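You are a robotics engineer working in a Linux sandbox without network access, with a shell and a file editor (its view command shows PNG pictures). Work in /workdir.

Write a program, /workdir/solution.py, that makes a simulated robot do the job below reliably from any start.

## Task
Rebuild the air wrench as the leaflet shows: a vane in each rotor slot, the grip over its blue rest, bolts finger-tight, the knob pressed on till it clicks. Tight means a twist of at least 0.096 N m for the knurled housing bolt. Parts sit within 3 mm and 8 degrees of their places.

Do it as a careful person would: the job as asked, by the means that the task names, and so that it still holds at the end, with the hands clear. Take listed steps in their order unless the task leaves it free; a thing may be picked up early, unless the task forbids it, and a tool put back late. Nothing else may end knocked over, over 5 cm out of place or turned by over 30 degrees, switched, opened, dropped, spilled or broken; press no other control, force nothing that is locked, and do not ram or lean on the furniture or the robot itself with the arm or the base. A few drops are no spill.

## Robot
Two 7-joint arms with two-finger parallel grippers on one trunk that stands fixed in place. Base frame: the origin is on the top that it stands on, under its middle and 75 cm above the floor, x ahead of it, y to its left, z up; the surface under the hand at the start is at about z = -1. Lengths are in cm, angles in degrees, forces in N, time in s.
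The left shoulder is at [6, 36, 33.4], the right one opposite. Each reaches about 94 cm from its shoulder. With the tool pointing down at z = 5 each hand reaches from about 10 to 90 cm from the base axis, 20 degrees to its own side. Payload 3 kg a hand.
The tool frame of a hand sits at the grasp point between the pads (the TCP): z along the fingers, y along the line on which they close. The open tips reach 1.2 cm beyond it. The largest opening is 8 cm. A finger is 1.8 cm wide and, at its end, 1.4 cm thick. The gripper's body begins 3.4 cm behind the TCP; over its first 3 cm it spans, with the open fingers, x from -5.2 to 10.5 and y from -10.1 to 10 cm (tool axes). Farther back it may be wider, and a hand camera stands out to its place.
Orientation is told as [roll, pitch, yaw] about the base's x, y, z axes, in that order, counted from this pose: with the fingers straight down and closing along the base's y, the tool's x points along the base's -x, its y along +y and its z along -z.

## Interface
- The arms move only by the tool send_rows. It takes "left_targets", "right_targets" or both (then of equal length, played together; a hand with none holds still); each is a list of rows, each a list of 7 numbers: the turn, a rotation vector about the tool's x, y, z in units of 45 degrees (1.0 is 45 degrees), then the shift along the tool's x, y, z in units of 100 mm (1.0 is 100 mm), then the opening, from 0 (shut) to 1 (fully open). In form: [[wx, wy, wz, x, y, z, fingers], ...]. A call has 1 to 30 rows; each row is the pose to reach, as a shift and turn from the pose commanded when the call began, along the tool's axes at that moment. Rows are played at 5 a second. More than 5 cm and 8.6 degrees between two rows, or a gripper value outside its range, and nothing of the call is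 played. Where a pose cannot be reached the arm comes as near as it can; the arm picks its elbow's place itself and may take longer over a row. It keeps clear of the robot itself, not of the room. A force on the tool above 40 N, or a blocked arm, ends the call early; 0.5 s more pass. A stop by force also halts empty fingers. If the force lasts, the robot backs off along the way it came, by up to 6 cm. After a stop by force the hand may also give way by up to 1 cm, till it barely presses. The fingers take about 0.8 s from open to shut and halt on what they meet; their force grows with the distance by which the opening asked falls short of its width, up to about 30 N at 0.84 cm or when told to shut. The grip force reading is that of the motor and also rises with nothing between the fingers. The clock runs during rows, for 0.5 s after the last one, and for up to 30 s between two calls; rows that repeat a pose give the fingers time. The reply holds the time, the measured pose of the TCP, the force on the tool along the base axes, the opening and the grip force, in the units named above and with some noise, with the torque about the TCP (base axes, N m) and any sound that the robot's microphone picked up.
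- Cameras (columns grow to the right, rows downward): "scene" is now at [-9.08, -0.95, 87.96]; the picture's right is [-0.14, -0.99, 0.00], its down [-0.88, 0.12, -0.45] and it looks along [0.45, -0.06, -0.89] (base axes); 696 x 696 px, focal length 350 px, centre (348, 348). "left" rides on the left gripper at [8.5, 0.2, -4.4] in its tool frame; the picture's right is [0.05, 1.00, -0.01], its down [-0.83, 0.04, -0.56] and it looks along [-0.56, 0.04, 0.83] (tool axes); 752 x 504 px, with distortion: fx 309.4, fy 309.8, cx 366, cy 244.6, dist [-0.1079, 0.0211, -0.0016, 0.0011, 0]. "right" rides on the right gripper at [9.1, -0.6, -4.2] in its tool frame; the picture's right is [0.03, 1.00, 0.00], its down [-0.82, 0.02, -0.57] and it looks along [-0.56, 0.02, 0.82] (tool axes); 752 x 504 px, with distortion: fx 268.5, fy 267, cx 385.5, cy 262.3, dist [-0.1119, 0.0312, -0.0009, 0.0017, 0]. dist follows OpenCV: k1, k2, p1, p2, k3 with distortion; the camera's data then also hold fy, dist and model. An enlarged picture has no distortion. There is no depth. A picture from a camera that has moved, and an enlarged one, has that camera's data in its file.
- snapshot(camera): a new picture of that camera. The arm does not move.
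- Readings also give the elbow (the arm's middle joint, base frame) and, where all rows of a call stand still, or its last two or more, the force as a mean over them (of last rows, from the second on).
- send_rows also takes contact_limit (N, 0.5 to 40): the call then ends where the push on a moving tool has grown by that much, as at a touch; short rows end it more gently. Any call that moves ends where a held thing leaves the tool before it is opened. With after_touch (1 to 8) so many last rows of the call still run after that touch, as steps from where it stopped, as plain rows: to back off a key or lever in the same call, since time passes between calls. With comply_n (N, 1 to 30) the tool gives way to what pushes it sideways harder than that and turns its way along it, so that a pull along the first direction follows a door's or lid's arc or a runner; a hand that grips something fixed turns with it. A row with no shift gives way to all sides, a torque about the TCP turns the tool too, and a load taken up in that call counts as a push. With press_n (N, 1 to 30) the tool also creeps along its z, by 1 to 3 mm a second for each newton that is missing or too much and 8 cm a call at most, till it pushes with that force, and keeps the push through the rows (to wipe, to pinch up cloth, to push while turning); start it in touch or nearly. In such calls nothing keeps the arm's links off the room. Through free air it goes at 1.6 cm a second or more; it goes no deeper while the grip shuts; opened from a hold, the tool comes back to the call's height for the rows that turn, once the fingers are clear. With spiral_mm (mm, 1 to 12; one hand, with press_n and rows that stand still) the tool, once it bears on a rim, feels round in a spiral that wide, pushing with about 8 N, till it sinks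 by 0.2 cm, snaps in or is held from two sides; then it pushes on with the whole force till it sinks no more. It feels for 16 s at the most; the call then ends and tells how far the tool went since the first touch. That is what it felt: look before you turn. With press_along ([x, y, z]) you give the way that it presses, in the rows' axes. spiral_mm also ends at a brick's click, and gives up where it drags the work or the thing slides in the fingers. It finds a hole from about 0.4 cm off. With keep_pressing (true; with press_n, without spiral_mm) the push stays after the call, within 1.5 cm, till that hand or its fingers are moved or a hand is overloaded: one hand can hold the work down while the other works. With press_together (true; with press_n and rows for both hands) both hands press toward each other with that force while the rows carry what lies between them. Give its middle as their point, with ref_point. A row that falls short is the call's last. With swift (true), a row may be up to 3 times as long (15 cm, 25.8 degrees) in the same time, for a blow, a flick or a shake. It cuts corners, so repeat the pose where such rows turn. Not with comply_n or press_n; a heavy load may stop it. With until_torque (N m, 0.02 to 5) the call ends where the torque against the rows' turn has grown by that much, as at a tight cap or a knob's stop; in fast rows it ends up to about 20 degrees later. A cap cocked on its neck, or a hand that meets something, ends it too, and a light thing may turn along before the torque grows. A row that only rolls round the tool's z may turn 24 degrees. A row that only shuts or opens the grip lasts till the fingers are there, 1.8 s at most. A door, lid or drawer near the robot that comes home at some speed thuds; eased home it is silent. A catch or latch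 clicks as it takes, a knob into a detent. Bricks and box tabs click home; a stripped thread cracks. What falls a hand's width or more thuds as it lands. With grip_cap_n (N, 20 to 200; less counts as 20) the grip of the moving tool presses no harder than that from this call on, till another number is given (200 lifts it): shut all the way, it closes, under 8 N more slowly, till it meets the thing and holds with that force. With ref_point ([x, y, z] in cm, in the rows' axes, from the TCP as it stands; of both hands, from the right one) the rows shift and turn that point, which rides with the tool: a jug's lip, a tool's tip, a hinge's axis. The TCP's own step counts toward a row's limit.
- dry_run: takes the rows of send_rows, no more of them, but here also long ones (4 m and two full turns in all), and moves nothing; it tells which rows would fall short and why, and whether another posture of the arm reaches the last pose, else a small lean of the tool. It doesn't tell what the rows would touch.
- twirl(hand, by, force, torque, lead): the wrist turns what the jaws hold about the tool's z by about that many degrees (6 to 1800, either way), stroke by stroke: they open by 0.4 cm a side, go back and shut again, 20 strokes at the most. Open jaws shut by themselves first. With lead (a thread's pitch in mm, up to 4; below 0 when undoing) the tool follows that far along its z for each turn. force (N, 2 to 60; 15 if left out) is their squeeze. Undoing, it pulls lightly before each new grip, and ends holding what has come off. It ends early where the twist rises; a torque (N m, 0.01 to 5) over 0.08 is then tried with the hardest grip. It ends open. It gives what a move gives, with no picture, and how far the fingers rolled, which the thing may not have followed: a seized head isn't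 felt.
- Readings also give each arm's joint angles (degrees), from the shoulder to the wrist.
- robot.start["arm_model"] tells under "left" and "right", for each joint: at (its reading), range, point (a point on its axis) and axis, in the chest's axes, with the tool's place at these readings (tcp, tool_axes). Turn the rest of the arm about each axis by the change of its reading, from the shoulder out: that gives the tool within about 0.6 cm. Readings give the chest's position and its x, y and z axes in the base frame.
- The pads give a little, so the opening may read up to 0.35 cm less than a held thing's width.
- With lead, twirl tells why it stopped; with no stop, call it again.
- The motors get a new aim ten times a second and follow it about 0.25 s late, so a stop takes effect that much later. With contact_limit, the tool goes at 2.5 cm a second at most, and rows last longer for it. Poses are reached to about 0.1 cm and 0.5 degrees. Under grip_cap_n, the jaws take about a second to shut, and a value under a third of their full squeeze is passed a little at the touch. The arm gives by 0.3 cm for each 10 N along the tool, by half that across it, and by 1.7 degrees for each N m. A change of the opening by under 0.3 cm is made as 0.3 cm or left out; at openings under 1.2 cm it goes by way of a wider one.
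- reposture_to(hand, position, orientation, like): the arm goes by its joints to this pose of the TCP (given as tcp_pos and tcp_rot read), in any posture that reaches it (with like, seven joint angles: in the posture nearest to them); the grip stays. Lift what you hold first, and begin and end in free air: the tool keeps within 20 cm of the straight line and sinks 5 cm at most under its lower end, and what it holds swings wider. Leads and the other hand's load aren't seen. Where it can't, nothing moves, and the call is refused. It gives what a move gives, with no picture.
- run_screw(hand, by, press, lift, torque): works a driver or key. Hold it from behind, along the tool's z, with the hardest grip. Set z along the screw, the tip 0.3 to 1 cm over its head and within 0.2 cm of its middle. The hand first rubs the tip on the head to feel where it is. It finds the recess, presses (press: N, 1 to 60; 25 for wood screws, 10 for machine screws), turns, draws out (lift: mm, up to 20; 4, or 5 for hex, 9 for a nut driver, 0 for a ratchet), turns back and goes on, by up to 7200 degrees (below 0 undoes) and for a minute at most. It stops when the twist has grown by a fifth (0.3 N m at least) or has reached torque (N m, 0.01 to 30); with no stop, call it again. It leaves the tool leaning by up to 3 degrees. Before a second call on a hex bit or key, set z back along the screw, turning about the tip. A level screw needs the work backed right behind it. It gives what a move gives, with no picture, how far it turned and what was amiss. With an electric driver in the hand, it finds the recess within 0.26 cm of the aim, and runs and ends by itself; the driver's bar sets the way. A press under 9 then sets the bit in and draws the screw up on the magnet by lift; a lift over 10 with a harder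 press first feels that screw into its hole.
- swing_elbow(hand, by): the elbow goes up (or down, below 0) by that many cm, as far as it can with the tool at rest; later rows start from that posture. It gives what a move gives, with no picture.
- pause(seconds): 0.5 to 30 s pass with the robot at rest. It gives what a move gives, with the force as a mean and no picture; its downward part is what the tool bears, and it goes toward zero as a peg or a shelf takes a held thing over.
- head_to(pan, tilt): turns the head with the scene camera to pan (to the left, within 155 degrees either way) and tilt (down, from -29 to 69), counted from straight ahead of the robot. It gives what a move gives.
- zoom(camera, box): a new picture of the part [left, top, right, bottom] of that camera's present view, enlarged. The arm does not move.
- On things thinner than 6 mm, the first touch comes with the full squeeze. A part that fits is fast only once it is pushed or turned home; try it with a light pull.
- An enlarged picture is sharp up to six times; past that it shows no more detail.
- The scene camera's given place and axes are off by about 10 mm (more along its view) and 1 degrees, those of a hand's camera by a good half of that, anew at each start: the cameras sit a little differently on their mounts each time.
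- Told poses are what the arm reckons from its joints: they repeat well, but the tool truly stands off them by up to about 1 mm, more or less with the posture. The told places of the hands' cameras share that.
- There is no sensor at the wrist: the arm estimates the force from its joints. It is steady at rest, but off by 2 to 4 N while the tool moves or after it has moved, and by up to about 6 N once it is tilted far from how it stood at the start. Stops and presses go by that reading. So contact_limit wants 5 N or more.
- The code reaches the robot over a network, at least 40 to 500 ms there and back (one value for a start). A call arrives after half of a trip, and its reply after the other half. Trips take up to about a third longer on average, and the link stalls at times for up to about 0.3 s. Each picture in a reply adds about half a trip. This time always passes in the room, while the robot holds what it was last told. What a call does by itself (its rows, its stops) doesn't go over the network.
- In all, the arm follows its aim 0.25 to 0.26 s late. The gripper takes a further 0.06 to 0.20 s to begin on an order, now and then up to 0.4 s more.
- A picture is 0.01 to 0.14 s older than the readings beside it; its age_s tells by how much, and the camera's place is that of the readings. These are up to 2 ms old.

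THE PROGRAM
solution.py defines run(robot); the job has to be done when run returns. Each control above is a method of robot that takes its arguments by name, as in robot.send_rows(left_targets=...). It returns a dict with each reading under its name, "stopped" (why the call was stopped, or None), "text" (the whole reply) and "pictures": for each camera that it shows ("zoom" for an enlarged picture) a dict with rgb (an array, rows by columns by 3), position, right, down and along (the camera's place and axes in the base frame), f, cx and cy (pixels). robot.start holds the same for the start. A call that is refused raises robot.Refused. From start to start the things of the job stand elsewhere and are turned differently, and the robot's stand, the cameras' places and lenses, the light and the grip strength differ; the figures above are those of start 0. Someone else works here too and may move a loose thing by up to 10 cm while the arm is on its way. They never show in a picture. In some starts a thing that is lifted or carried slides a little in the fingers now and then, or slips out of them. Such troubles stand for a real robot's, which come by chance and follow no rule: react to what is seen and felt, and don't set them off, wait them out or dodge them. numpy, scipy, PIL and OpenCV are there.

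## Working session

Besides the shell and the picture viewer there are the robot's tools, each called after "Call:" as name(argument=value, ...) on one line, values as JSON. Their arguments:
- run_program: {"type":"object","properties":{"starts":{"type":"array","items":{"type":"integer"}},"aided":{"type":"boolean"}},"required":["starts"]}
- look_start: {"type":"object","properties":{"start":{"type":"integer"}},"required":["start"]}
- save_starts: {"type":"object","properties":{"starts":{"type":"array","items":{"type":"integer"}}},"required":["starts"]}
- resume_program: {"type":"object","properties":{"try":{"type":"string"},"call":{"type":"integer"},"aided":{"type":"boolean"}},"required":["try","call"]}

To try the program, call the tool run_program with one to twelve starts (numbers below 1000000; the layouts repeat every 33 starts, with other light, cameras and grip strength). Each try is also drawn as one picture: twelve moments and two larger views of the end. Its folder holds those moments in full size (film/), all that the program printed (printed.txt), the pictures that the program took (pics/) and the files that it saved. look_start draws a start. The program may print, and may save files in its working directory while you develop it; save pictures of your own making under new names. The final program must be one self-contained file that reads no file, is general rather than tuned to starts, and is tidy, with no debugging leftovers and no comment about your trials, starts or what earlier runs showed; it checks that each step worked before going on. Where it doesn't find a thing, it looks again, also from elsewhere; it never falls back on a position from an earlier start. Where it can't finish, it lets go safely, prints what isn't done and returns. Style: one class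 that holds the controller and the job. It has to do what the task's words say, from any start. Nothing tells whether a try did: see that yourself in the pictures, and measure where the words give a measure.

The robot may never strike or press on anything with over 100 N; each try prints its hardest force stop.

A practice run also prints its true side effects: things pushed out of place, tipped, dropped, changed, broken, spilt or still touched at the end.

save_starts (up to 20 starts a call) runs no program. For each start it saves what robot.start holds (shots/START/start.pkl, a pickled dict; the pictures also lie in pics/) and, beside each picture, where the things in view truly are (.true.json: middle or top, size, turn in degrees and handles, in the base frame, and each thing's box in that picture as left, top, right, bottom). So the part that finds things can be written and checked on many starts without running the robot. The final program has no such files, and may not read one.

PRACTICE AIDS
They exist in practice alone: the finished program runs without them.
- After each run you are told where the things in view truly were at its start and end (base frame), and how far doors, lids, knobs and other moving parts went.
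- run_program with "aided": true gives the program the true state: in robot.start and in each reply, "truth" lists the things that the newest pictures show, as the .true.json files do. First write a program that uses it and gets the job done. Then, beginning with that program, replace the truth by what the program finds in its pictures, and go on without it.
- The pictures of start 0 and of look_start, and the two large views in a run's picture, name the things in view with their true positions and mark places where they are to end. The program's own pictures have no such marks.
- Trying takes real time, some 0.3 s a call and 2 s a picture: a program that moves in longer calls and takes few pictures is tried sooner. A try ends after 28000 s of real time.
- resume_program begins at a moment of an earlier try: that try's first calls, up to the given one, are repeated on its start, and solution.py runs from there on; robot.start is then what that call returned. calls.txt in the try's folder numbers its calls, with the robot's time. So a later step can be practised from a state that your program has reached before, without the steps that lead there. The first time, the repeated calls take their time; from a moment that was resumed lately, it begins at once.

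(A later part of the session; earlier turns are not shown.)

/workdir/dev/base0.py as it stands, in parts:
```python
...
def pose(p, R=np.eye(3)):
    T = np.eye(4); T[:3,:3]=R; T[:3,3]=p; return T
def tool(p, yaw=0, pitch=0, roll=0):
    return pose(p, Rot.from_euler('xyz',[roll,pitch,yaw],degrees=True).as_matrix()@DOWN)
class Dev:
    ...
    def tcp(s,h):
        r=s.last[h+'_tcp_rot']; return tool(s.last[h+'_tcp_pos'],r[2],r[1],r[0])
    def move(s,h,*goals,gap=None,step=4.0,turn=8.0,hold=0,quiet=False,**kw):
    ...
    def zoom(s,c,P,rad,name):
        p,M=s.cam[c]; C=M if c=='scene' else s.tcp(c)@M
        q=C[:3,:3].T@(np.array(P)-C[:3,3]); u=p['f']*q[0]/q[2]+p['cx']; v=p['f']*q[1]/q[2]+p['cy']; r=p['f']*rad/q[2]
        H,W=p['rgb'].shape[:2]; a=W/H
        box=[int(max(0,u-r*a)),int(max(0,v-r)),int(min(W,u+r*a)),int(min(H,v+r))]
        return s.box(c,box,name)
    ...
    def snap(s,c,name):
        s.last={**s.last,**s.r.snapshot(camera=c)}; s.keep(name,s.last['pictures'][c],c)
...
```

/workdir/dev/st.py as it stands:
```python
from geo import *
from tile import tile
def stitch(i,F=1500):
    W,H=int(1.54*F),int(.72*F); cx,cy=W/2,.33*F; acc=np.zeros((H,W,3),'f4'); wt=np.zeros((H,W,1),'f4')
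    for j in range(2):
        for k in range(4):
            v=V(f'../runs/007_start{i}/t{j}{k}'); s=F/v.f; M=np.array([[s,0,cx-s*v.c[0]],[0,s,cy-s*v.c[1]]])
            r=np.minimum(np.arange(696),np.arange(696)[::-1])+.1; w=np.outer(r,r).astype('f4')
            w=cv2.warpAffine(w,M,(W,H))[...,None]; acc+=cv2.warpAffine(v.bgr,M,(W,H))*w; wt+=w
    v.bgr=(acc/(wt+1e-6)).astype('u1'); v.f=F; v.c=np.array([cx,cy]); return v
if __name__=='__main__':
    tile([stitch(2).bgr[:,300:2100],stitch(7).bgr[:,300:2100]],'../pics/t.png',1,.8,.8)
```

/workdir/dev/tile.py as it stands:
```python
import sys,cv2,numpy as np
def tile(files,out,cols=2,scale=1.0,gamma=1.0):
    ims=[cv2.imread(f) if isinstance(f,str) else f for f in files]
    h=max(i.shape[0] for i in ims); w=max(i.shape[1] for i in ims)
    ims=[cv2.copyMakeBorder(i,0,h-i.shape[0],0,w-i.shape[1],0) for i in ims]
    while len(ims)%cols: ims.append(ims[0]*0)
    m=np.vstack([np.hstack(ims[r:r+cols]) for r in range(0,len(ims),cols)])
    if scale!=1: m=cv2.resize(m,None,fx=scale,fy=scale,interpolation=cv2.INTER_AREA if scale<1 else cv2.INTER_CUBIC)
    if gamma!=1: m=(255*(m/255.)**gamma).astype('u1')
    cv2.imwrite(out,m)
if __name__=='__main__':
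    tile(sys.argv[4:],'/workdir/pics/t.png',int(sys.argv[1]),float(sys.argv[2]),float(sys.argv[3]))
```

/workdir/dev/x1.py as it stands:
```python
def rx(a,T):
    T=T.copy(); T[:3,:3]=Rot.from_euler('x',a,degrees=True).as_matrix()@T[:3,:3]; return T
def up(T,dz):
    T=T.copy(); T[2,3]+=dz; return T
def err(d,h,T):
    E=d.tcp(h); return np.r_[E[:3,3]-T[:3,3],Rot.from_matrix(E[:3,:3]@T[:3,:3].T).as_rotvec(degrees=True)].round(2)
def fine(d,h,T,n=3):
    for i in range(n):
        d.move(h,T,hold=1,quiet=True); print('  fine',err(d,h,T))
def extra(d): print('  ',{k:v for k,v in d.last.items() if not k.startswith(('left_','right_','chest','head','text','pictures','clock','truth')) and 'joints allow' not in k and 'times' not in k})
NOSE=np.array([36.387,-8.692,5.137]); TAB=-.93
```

```bash
cd /workdir; cat runs/009_start0/log.txt | tr -s ' '
```

```text
loop y.03 [50.8, -31.79, 32.7] [0.01 0.05 0.02 0. 0. 0. ]
loop y.03 [50.81, -31.79, 32.68] [0.02 0.02 0. 0. 0. 0. ]
loop y.03 [50.78, -31.73, 32.66] [-0.01 0.05 -0.02 0. 0. 0. ]
loop y.03 [50.8, -31.69, 32.71] [0.01 0.06 0.03 0. 0. 0. ]
loop y.03 [50.79, -31.74, 32.69] [ 0. -0.02 0.01 0. 0. 0. ]
loop y.03 [50.78, -31.69, 32.72] [-0.01 -0. 0.04 0. 0. 0. ]
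loop y.03 [50.78, -31.64, 32.7] [-0.01 0.02 0.02 0. 0. 0. ]
loop y.03 [50.78, -31.66, 32.67] [-0.01 -0.03 -0.01 0. 0. 0. ]
loop y.03 [50.82, -31.62, 32.7] [ 0.03 -0.02 0.02 0. 0. 0. ]
two y.03 [50.82, -31.6, 32.7] [ 0.03 -0.03 0.02 0. 0. 0. ]
two y.03 [50.83, -31.57, 32.68] [ 0.04 -0.03 0. 0. 0. 0. ]
two y.03 [50.79, -31.48, 32.66] [ 0. 0.03 -0.02 0. 0. 0. ]
two y.03 [50.83, -31.51, 32.68] [ 0.04 -0.03 0. 0. 0. 0. ]
two y.03 [50.78, -31.43, 32.73] [-0.01 0.02 0.05 0. 0. 0. ]
two y.03 [50.78, -31.42, 32.7] [-0.01 -0. 0.02 0. 0. 0. ]
two y.03 [50.81, -31.4, 32.68] [ 0.02 -0.01 0. 0. 0. 0. ]
two y.03 [50.8, -31.41, 32.67] [ 0.01 -0.05 -0.01 0. 0. 0. ]
two y.03 [50.81, -31.31, 32.67] [ 0.02 0.02 -0.01 0. 0. 0. ]
loop r.15 [50.8, -31.32, 32.66] [ 0.01 0.01 -0.02 0.1 0. -0.15]
loop r.15 [50.78, -31.35, 32.64] [-0.01 -0.02 -0.04 0.1 -0.1 0.1 ]
loop r.15 [50.78, -31.34, 32.71] [-0.01 -0.01 0.03 0.1 0. -0.05]
loop r.15 [50.79, -31.28, 32.68] [ 0. 0.05 0. 0.1 -0.1 0.1 ]
loop r.15 [50.79, -31.3, 32.68] [ 0. 0.03 0. -0. 0.2 0.05]
loop r.15 [50.77, -31.37, 32.65] [-0.02 -0.04 -0.03 0.2 0. 0.1 ]
two r.15 [50.77, -31.36, 32.64] [-0.02 -0.03 -0.04 0.2 -0.1 -0.05]
two r.15 [50.78, -31.35, 32.65] [-0.01 -0.02 -0.03 0.2 -0.1 0.3 ]
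two r.15 [50.8, -31.34, 32.66] [ 0.01 -0.01 -0.02 0.2 -0.09 0.15]
two r.15 [50.8, -31.34, 32.65] [ 0.01 -0.01 -0.03 0.2 -0.09 0. ]
two r.15 [50.81, -31.32, 32.73] [ 0.02 0.01 0.05 -0.1 0.1 -0.05]
two r.15 [50.82, -31.34, 32.68] [ 0.03 -0.01 0. 0.19 0.21 -0. ]
yaw40 y.03 [50.82, -31.35, 32.64] [ 0.03 -0.05 -0.04 0.07 -0.07 0.2 ]
yaw40 y.03 [50.85, -31.25, 32.65] [ 0.06 0.02 -0.03 0.07 -0.07 0.2 ]
yaw40 y.03 [50.84, -31.25, 32.65] [ 0.05 -0.01 -0.03 0.07 -0.07 0.2 ]
yaw40 y.03 [50.84, -31.25, 32.65] [ 0.05 -0.04 -0.03 0.07 -0.07 0.2 ]
yaw40 y.03 [50.84, -31.25, 32.65] [ 0.05 -0.07 -0.03 0.07 -0.07 0.2 ]
yaw40 y.03 [50.85, -31.15, 32.65] [ 0.06 -0. -0.03 0.07 -0.07 0.2 ]
yaw40 y.03 [50.85, -31.15, 32.65] [ 0.06 -0.03 -0.03 0.07 -0.07 0.2 ]
yaw40 y.03 [50.85, -31.15, 32.65] [ 0.06 -0.06 -0.03 0.07 -0.07 0.2 ]
```

```bash
cd /workdir
cat dev/base0.py dev/x1.py > solution.py; cat >> solution.py <<'EOF'
def run(robot):
    import io,contextlib
    with contextlib.redirect_stdout(io.StringIO()) as o:
        try: go(robot)
        except Exception as e: print(repr(e))
    open('log.txt','w').write(o.getvalue())
def go(robot):
    d=Dev(robot)
    def view(h,P,yaw,rad,name,dist=19,pitch=0):
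        R=tool([0,0,0],yaw,pitch)[:3,:3]; M=d.cam[h][1]
        T=pose(np.array(P)-R@(M[:3,3]+M[:3,2]*dist),R)
        A=d.tcp(h)
        if np.linalg.norm(A[:3,3]-T[:3,3])>12:
            A[2,3]=20; B=T.copy(); B[2,3]=20; d.move(h,A,B,T,hold=1)
        else: d.move(h,T,hold=1)
        d.zoom(h,P,rad,name)
    L,R='left','right'
    d.move(L,tool([42,55,38],25),tool([18,74,38],70))
    d.move(R,tool([38,-20,25],40),tool([36,0,20],40))
    for i,yaw in enumerate([20,90]): view(R,[46.8,14.2,0],yaw,2,f'knob{i}',17)
    for i,yaw in enumerate([90,170]): view(R,[29.1,29.2,0],yaw,4.5,f'cover{i}',17)
    for i,yaw in enumerate([170,110]): view(R,[11.9,19.6,-.5],yaw,3.3,f'front{i}',19)
    T=tool([29.1,29.2,TAB+.9+1.2],150); d.move(R,up(T,10),up(T,3),gap=4.5); d.move(R,T,step=1,contact_limit=8); d.move(R,gap=0,hold=1); d.move(R,up(T,18),tool([38,-5,28],180))
    d.move(L,tool([42,55,38],25),tool([45,30,30],-45),rx(-60,tool([39,18,20],-90)),hold=1)
    d.zoom(L,[38,-5,26.5],3.5,'cover2')
    T=tool([44,4,TAB+.9+1.2],90); d.move(L,rx(-60,tool([39,35,20],-90))); d.move(R,up(T,20),up(T,2)); d.move(R,T,step=.5,contact_limit=8); d.move(R,gap=5,hold=1); d.move(R,up(T,22))
    TH=pose([43.721,-38.082,6.14],Rot.from_euler('ZY',[118.29,-9.7],degrees=True).as_matrix())
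    T=TH@tool([-4.9,0,-1.9],0); d.move(R,up(T,20),up(T,4)); d.move(R,T,step=1,contact_limit=8); d.move(R,gap=0,hold=1); d.move(R,up(T,3),step=.5); d.last=robot.pause(seconds=1); print(d.last['text'])
    d.move(R,up(T,20),tool([40,-8,30],180),hold=1); d.last=robot.pause(seconds=1); print(d.last['text'])
    d.move(L,rx(-60,tool([39,18,20],-90)),hold=1)
    d.zoom(L,[39,-8,28],8,'hous4'); d.zoom(L,[45,-8,26],3.5,'hous5'); d.snap(R,'hous6')
    d.move(R,up(T,20),up(T,2)); d.move(R,T,step=.5,contact_limit=8); d.move(R,gap=5,hold=1); d.move(R,up(T,25),tool([42,-55,38],25),tool([18,-74,38],-70))
    T=tool([25.3,-32.2,8.85+.1],-90)
    d.move(L,tool([35,10,22],-90),up(T,12),up(T,3),gap=3); d.move(L,T,step=1,contact_limit=8)
    d.move(L,gap=0,hold=2); d.move(L,up(T,4),step=1); d.move(L,up(T,14),tool([38,-8,23],-90),tool([38,-8,23],0),hold=1)
    d.zoom(L,[38,-8,19],5,'s0')
    d.move(R,tool([42,-55,38],25),rx(45,tool([42,-34,18],95)),hold=1)
    d.zoom(R,[38,-8,18],6,'s1'); d.zoom(R,[38,-8,14],2,'s2'); d.zoom(R,[36.4,-6,4],6,'side')
EOF
```

```text
(no output)
```

Call:
run_program(starts=[0])

```text
start 0: the program ran to its end; ended at 116 s after 47 calls; force stops 0; side effects: none; picture: runs/010_start0/film.png
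truly, at the start (base frame, cm): motor bearing middle [46.7, -7.4, -0.6], turned 27.0 degrees; brass front plate middle [11.9, 19.6, -0.6], turned 41.0 degrees; slotted rotor middle [16.6, -8.5, 3.1], turned -165.0 degrees; dark motor cylinder middle [33.9, 19.8, 1.2], turned 50.0 degrees; silver rear plate middle [44.1, -22.0, -0.2], turned -133.0 degrees; motor bearing middle [12.1, 3.9, -0.6], turned -154.0 degrees; teal wrench housing middle [46.3, -42.9, 1.8], turned 119.0 degrees; black back cover middle [29.1, 29.2, 0.3], turned -3.0 degrees; knurled housing bolt middle [25.1, -32.1, 3.9], turned -91.0 degrees; knurled housing bolt middle [25.1, -36.1, 3.9], turned -91.0 degrees; knurled housing bolt middle [25.0, -40.1, 3.9], turned -91.0 degrees; red power knob middle [46.8, 14.2, -0.2], turned 126.0 degrees; leaflet middle [64.3, -6.3, 11.9], turned -84.0 degrees
truly, at the end (base frame, cm): motor bearing middle [46.7, -7.4, -0.6], turned 27.0 degrees; brass front plate middle [11.9, 19.6, -0.6], turned 41.0 degrees; slotted rotor middle [16.6, -8.5, 3.1], turned -165.0 degrees; dark motor cylinder middle [33.9, 19.8, 1.2], turned 50.0 degrees; motor bearing middle [12.1, 3.9, -0.6], turned -154.0 degrees; teal wrench housing middle [46.4, -42.9, 1.8], turned 119.0 degrees; black back cover middle [44.7, 4.1, 0.9], turned -61.0 degrees; red power knob middle [46.8, 14.2, -0.2], turned 126.0 degrees
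```

```bash
cd /workdir/runs/010_start0; grep -E "Error|Refus|stopped|right_ft|right_wrist|gap [0-3]" log.txt | cut -c1-170 | sed 's/clk.*wall//'; python3 ../../dev/tile.py 3 0.66 0.6 knob0.png cover0.png cover2.png hous4.png hous5.png hous6.png s0.png s1.png s2.png
```

```text
move right 2  1.0 at [29.06, 29.2, 1.14] [0.1, -0.1, 149.7] err [-0.04  0.01  0.03] F [0.2, 0.3, 1.1] gap 2.48 30.0 None []
move right 15  2.5 at [37.96, -5.06, 28.1] [-0.2, 0.1, 179.8] err [-0.04 -0.06  0.1 ] F [0.2, -0.1, -1.7] gap 2.48 30.1 None []
move right 17  2.8 at [43.89, 4.0, 3.37] [1.0, 0.1, 90.3] err [-0.11  0.    0.2 ] F [-2.2, -1.0, 8.5] gap 2.45 29.3 None []
move right 5  1.0 at [43.86, 4.01, 3.37] [1.0, 0.2, 90.4] err [-0.14  0.01  2.2 ] F [1.1, -1.6, 2.8] gap 2.45 29.6 stopped in row 2 (right hand): the force o
move right 2  1.1 at [45.88, -42.04, 3.5] [-0.2, -9.7, 118.4] err [-0.02  0.   -0.01] F [0.8, 0.5, 0.7] gap 2.8 29.9 None []
move right 6  1.6 at [45.82, -42.07, 6.47] [0.1, -9.6, 118.3] err [-0.04 -0.02  0.03] F [1.0, -1.2, -4.7] gap 2.8 30.1 None []
right_ft_force: [0.9, -1.2, -4.6]
right_wrist_torque: [0.16, 0.26, 0.06]
move right 15  3.3 at [40.05, -7.89, 29.92] [0.2, 0.1, 180.0] err [ 0.05  0.11 -0.08] F [0.5, -0.4, -5.1] gap 2.8 29.6 None []
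right_ft_force: [0.6, -0.4, -5.2]
right_wrist_torque: [0.02, 0.14, 0.09]
move right 14  3.1 at [45.82, -42.11, 5.42] [-0.1, -9.8, 118.0] err [-0.04 -0.06 -0.02] F [0.9, 0.0, -3.5] gap 2.8 30.0 None []
move right 4  1.6 at [45.88, -41.97, 3.48] [-0.1, -9.8, 118.6] err [0.02 0.08 0.04] F [0.7, -0.4, -1.6] gap 2.8 30.1 None []
move left 22  2.8 at [25.84, -30.32, 21.05] [0.1, -0.2, -89.9] err [0.54 1.88 9.1 ] F [-0.6, 3.3, 1.4] gap 3.0 0.0 None []
move left 13  2.1 at [25.31, -31.77, 11.45] [0.0, -0.1, -89.9] err [0.01 0.43 2.5 ] F [-1.9, 2.7, 1.2] gap 3.0 0.1 None []
move left 3  0.7 at [25.33, -31.76, 11.46] [0.0, -0.1, -89.9] err [0.02 0.01 0.01] F [-1.8, 2.7, 1.3] gap 0.0 23.4 None []
move left 2  0.7 at [25.32, -32.15, 12.87] [0.0, -0.1, -89.9] err [ 0.02  0.05 -0.08] F [-1.1, 3.9, 0.3] gap 0.0 23.0 None []
move left 23  0.6 at [25.32, -32.2, 16.87] [0.2, 0.1, -90.0] err [-12.68 -24.2   -6.13] F [-0.5, 1.9, 0.5] gap 0.0 23.3 None []
Refused('1165 is not a number from 0 to 504')[ WARN:0@0.050] global loadsave.cpp:275 findDecoder imread_('s0.png'): can't open/read file: check file path/integrity
[ WARN:0@0.051] global loadsave.cpp:275 findDecoder imread_('s1.png'): can't open/read file: check file path/integrity
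[ WARN:0@0.051] global loadsave.cpp:275 findDecoder imread_('s2.png'): can't open/read file: check file path/integrity
Traceback (most recent call last):
  File "/workdir/runs/010_start0/../../dev/tile.py", line 12, in <module>
    tile(sys.argv[4:],'/workdir/pics/t.png',int(sys.argv[1]),float(sys.argv[2]),float(sys.argv[3]))
    ~~~~^^^^^^^^^^^^^^^^^^^^^^^^^^^^^^^^^^^^^^^^^^^^^^^^^^^^^^^^^^^^^^^^^^^^^^^^^^^^^^^^^^^^^^^^^^^
  File "/workdir/runs/010_start0/../../dev/tile.py", line 4, in tile
    h=max(i.shape[0] for i in ims); w=max(i.shape[1] for i in ims)
  File "/workdir/runs/010_start0/../../dev/tile.py", line 4, in <genexpr>
    h=max(i.shape[0] for i in ims); w=max(i.shape[1] for i in ims)
          ^^^^^^^
AttributeError: 'NoneType' object has no attribute 'shape'
```

View /workdir/pics/t.png

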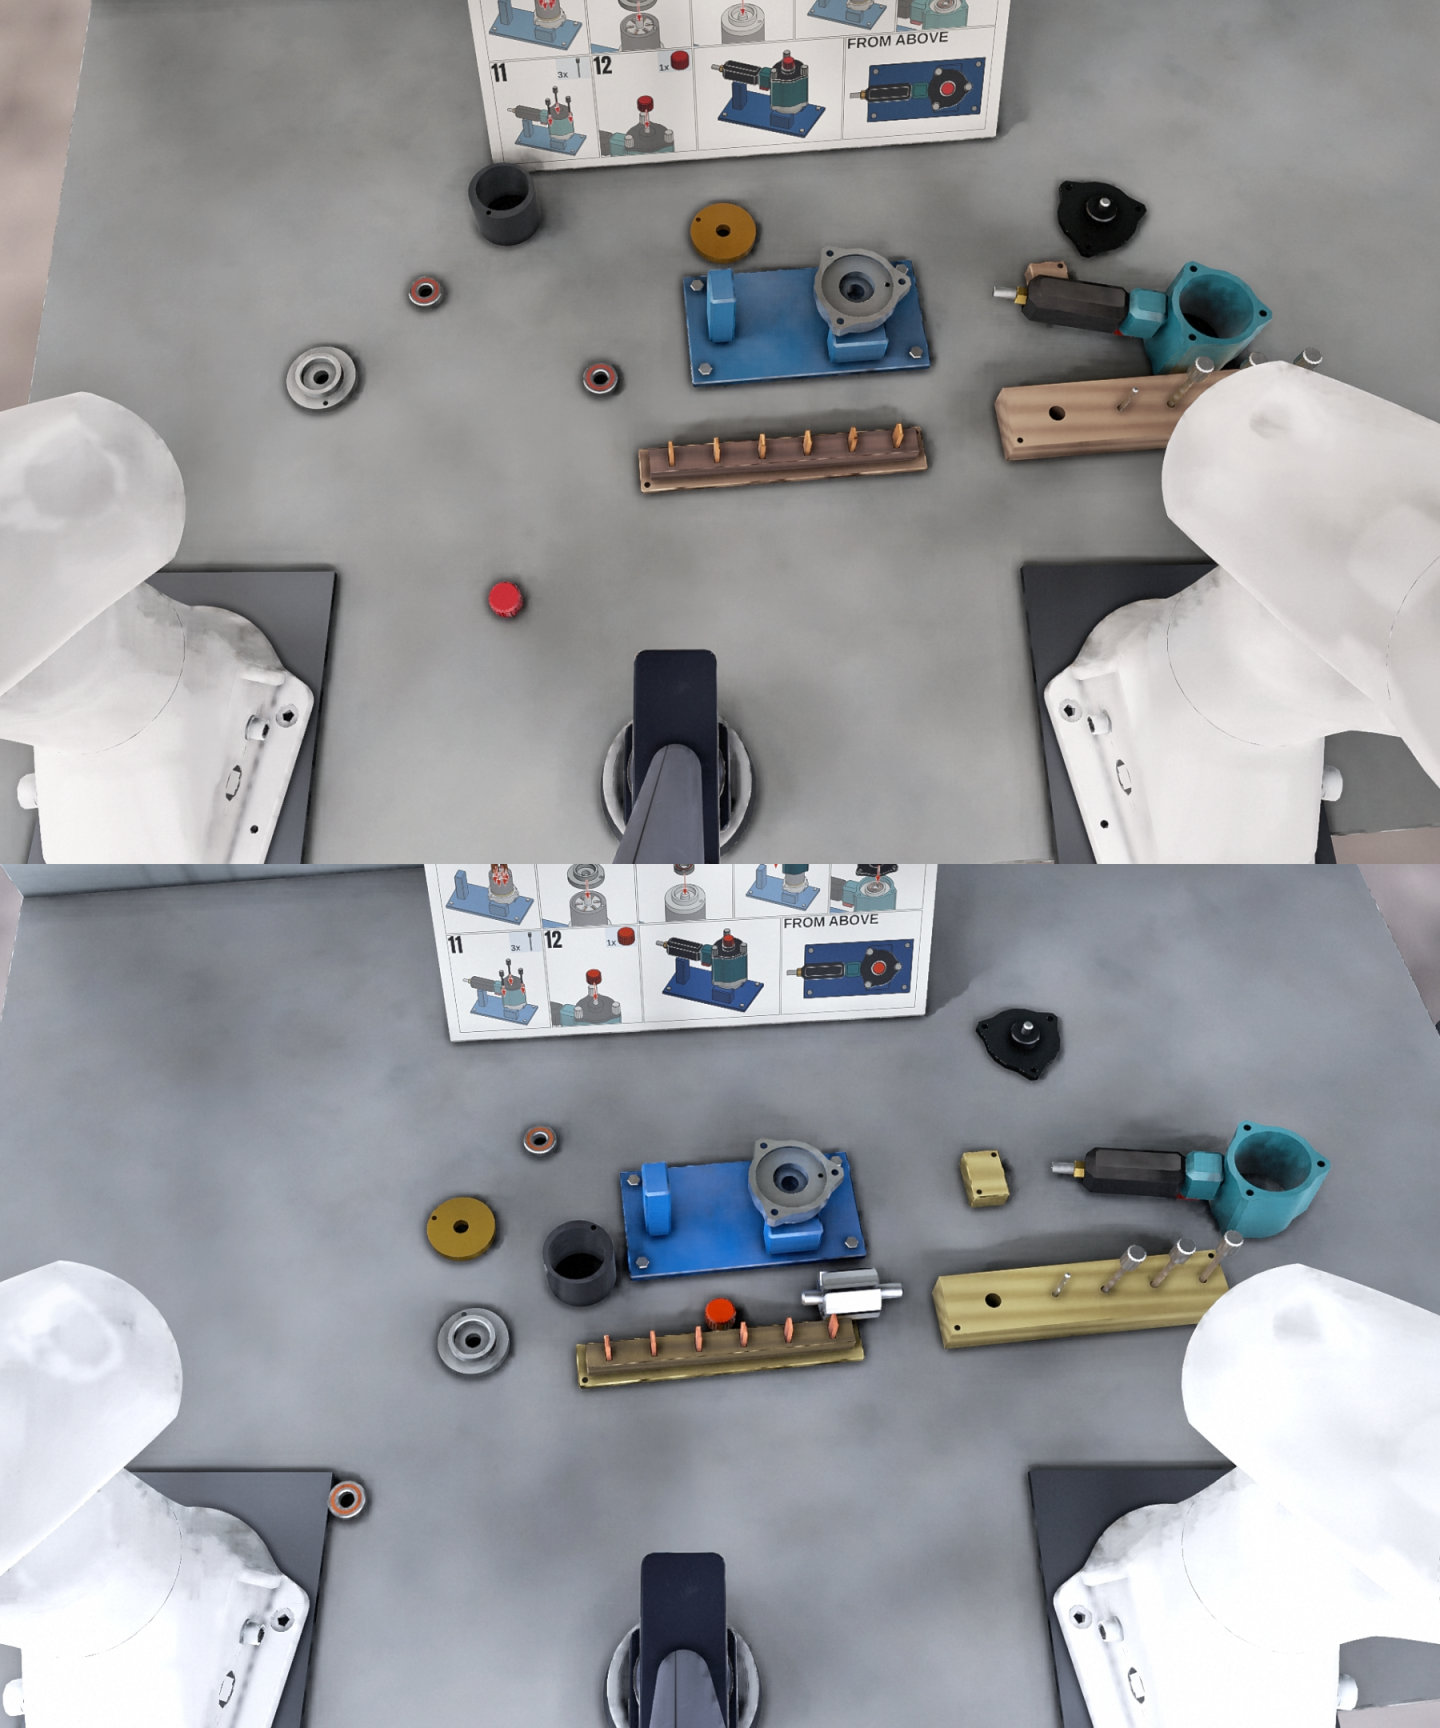

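```bash
cd /workdir; ls; ls dev runs; cat dev/tile.py; ls runs/010_start0
```

```text
dev
mont.py
pics
runs
shots
solution.py
start0
tab.py
dev:
TH.pkl
base0.py
geo.py
m1.py
m2.py
m3.py
m4.py
m5.py
nose0.pkl
st.py
tile.py
x1.py

runs:
002_start0
003_start0
004_start0
005_start0
006_start0
007_start0
007_start1
007_start10
007_start11
007_start2
007_start3
007_start4
007_start5
007_start6
007_start7
007_start8
007_start9
008_start0
009_start0
010_start0
import sys,cv2,numpy as np
def tile(files,out,cols=2,scale=1.0,gamma=1.0):
    ims=[cv2.imread(f) if isinstance(f,str) else f for f in files]
    h=max(i.shape[0] for i in ims); w=max(i.shape[1] for i in ims)
    ims=[cv2.copyMakeBorder(i,0,h-i.shape[0],0,w-i.shape[1],0) for i in ims]
    while len(ims)%cols: ims.append(ims[0]*0)
    m=np.vstack([np.hstack(ims[r:r+cols]) for r in range(0,len(ims),cols)])
    if scale!=1: m=cv2.resize(m,None,fx=scale,fy=scale,interpolation=cv2.INTER_AREA if scale<1 else cv2.INTER_CUBIC)
    if gamma!=1: m=(255*(m/255.)**gamma).astype('u1')
    cv2.imwrite(out,m)
if __name__=='__main__':
    tile(sys.argv[4:],'/workdir/pics/t.png',int(sys.argv[1]),float(sys.argv[2]),float(sys.argv[3]))
calls.txt
cover0.pkl
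cover0.png
cover1.pkl
cover1.png
cover2.pkl
cover2.png
film
film.png
front0.pkl
front0.png
front1.pkl
front1.png
hous4.pkl
hous4.png
hous5.pkl
hous5.png
hous6.pkl
hous6.png
knob0.pkl
knob0.png
knob1.pkl
knob1.png
log.txt
pics
printed.txt
solution.py
```

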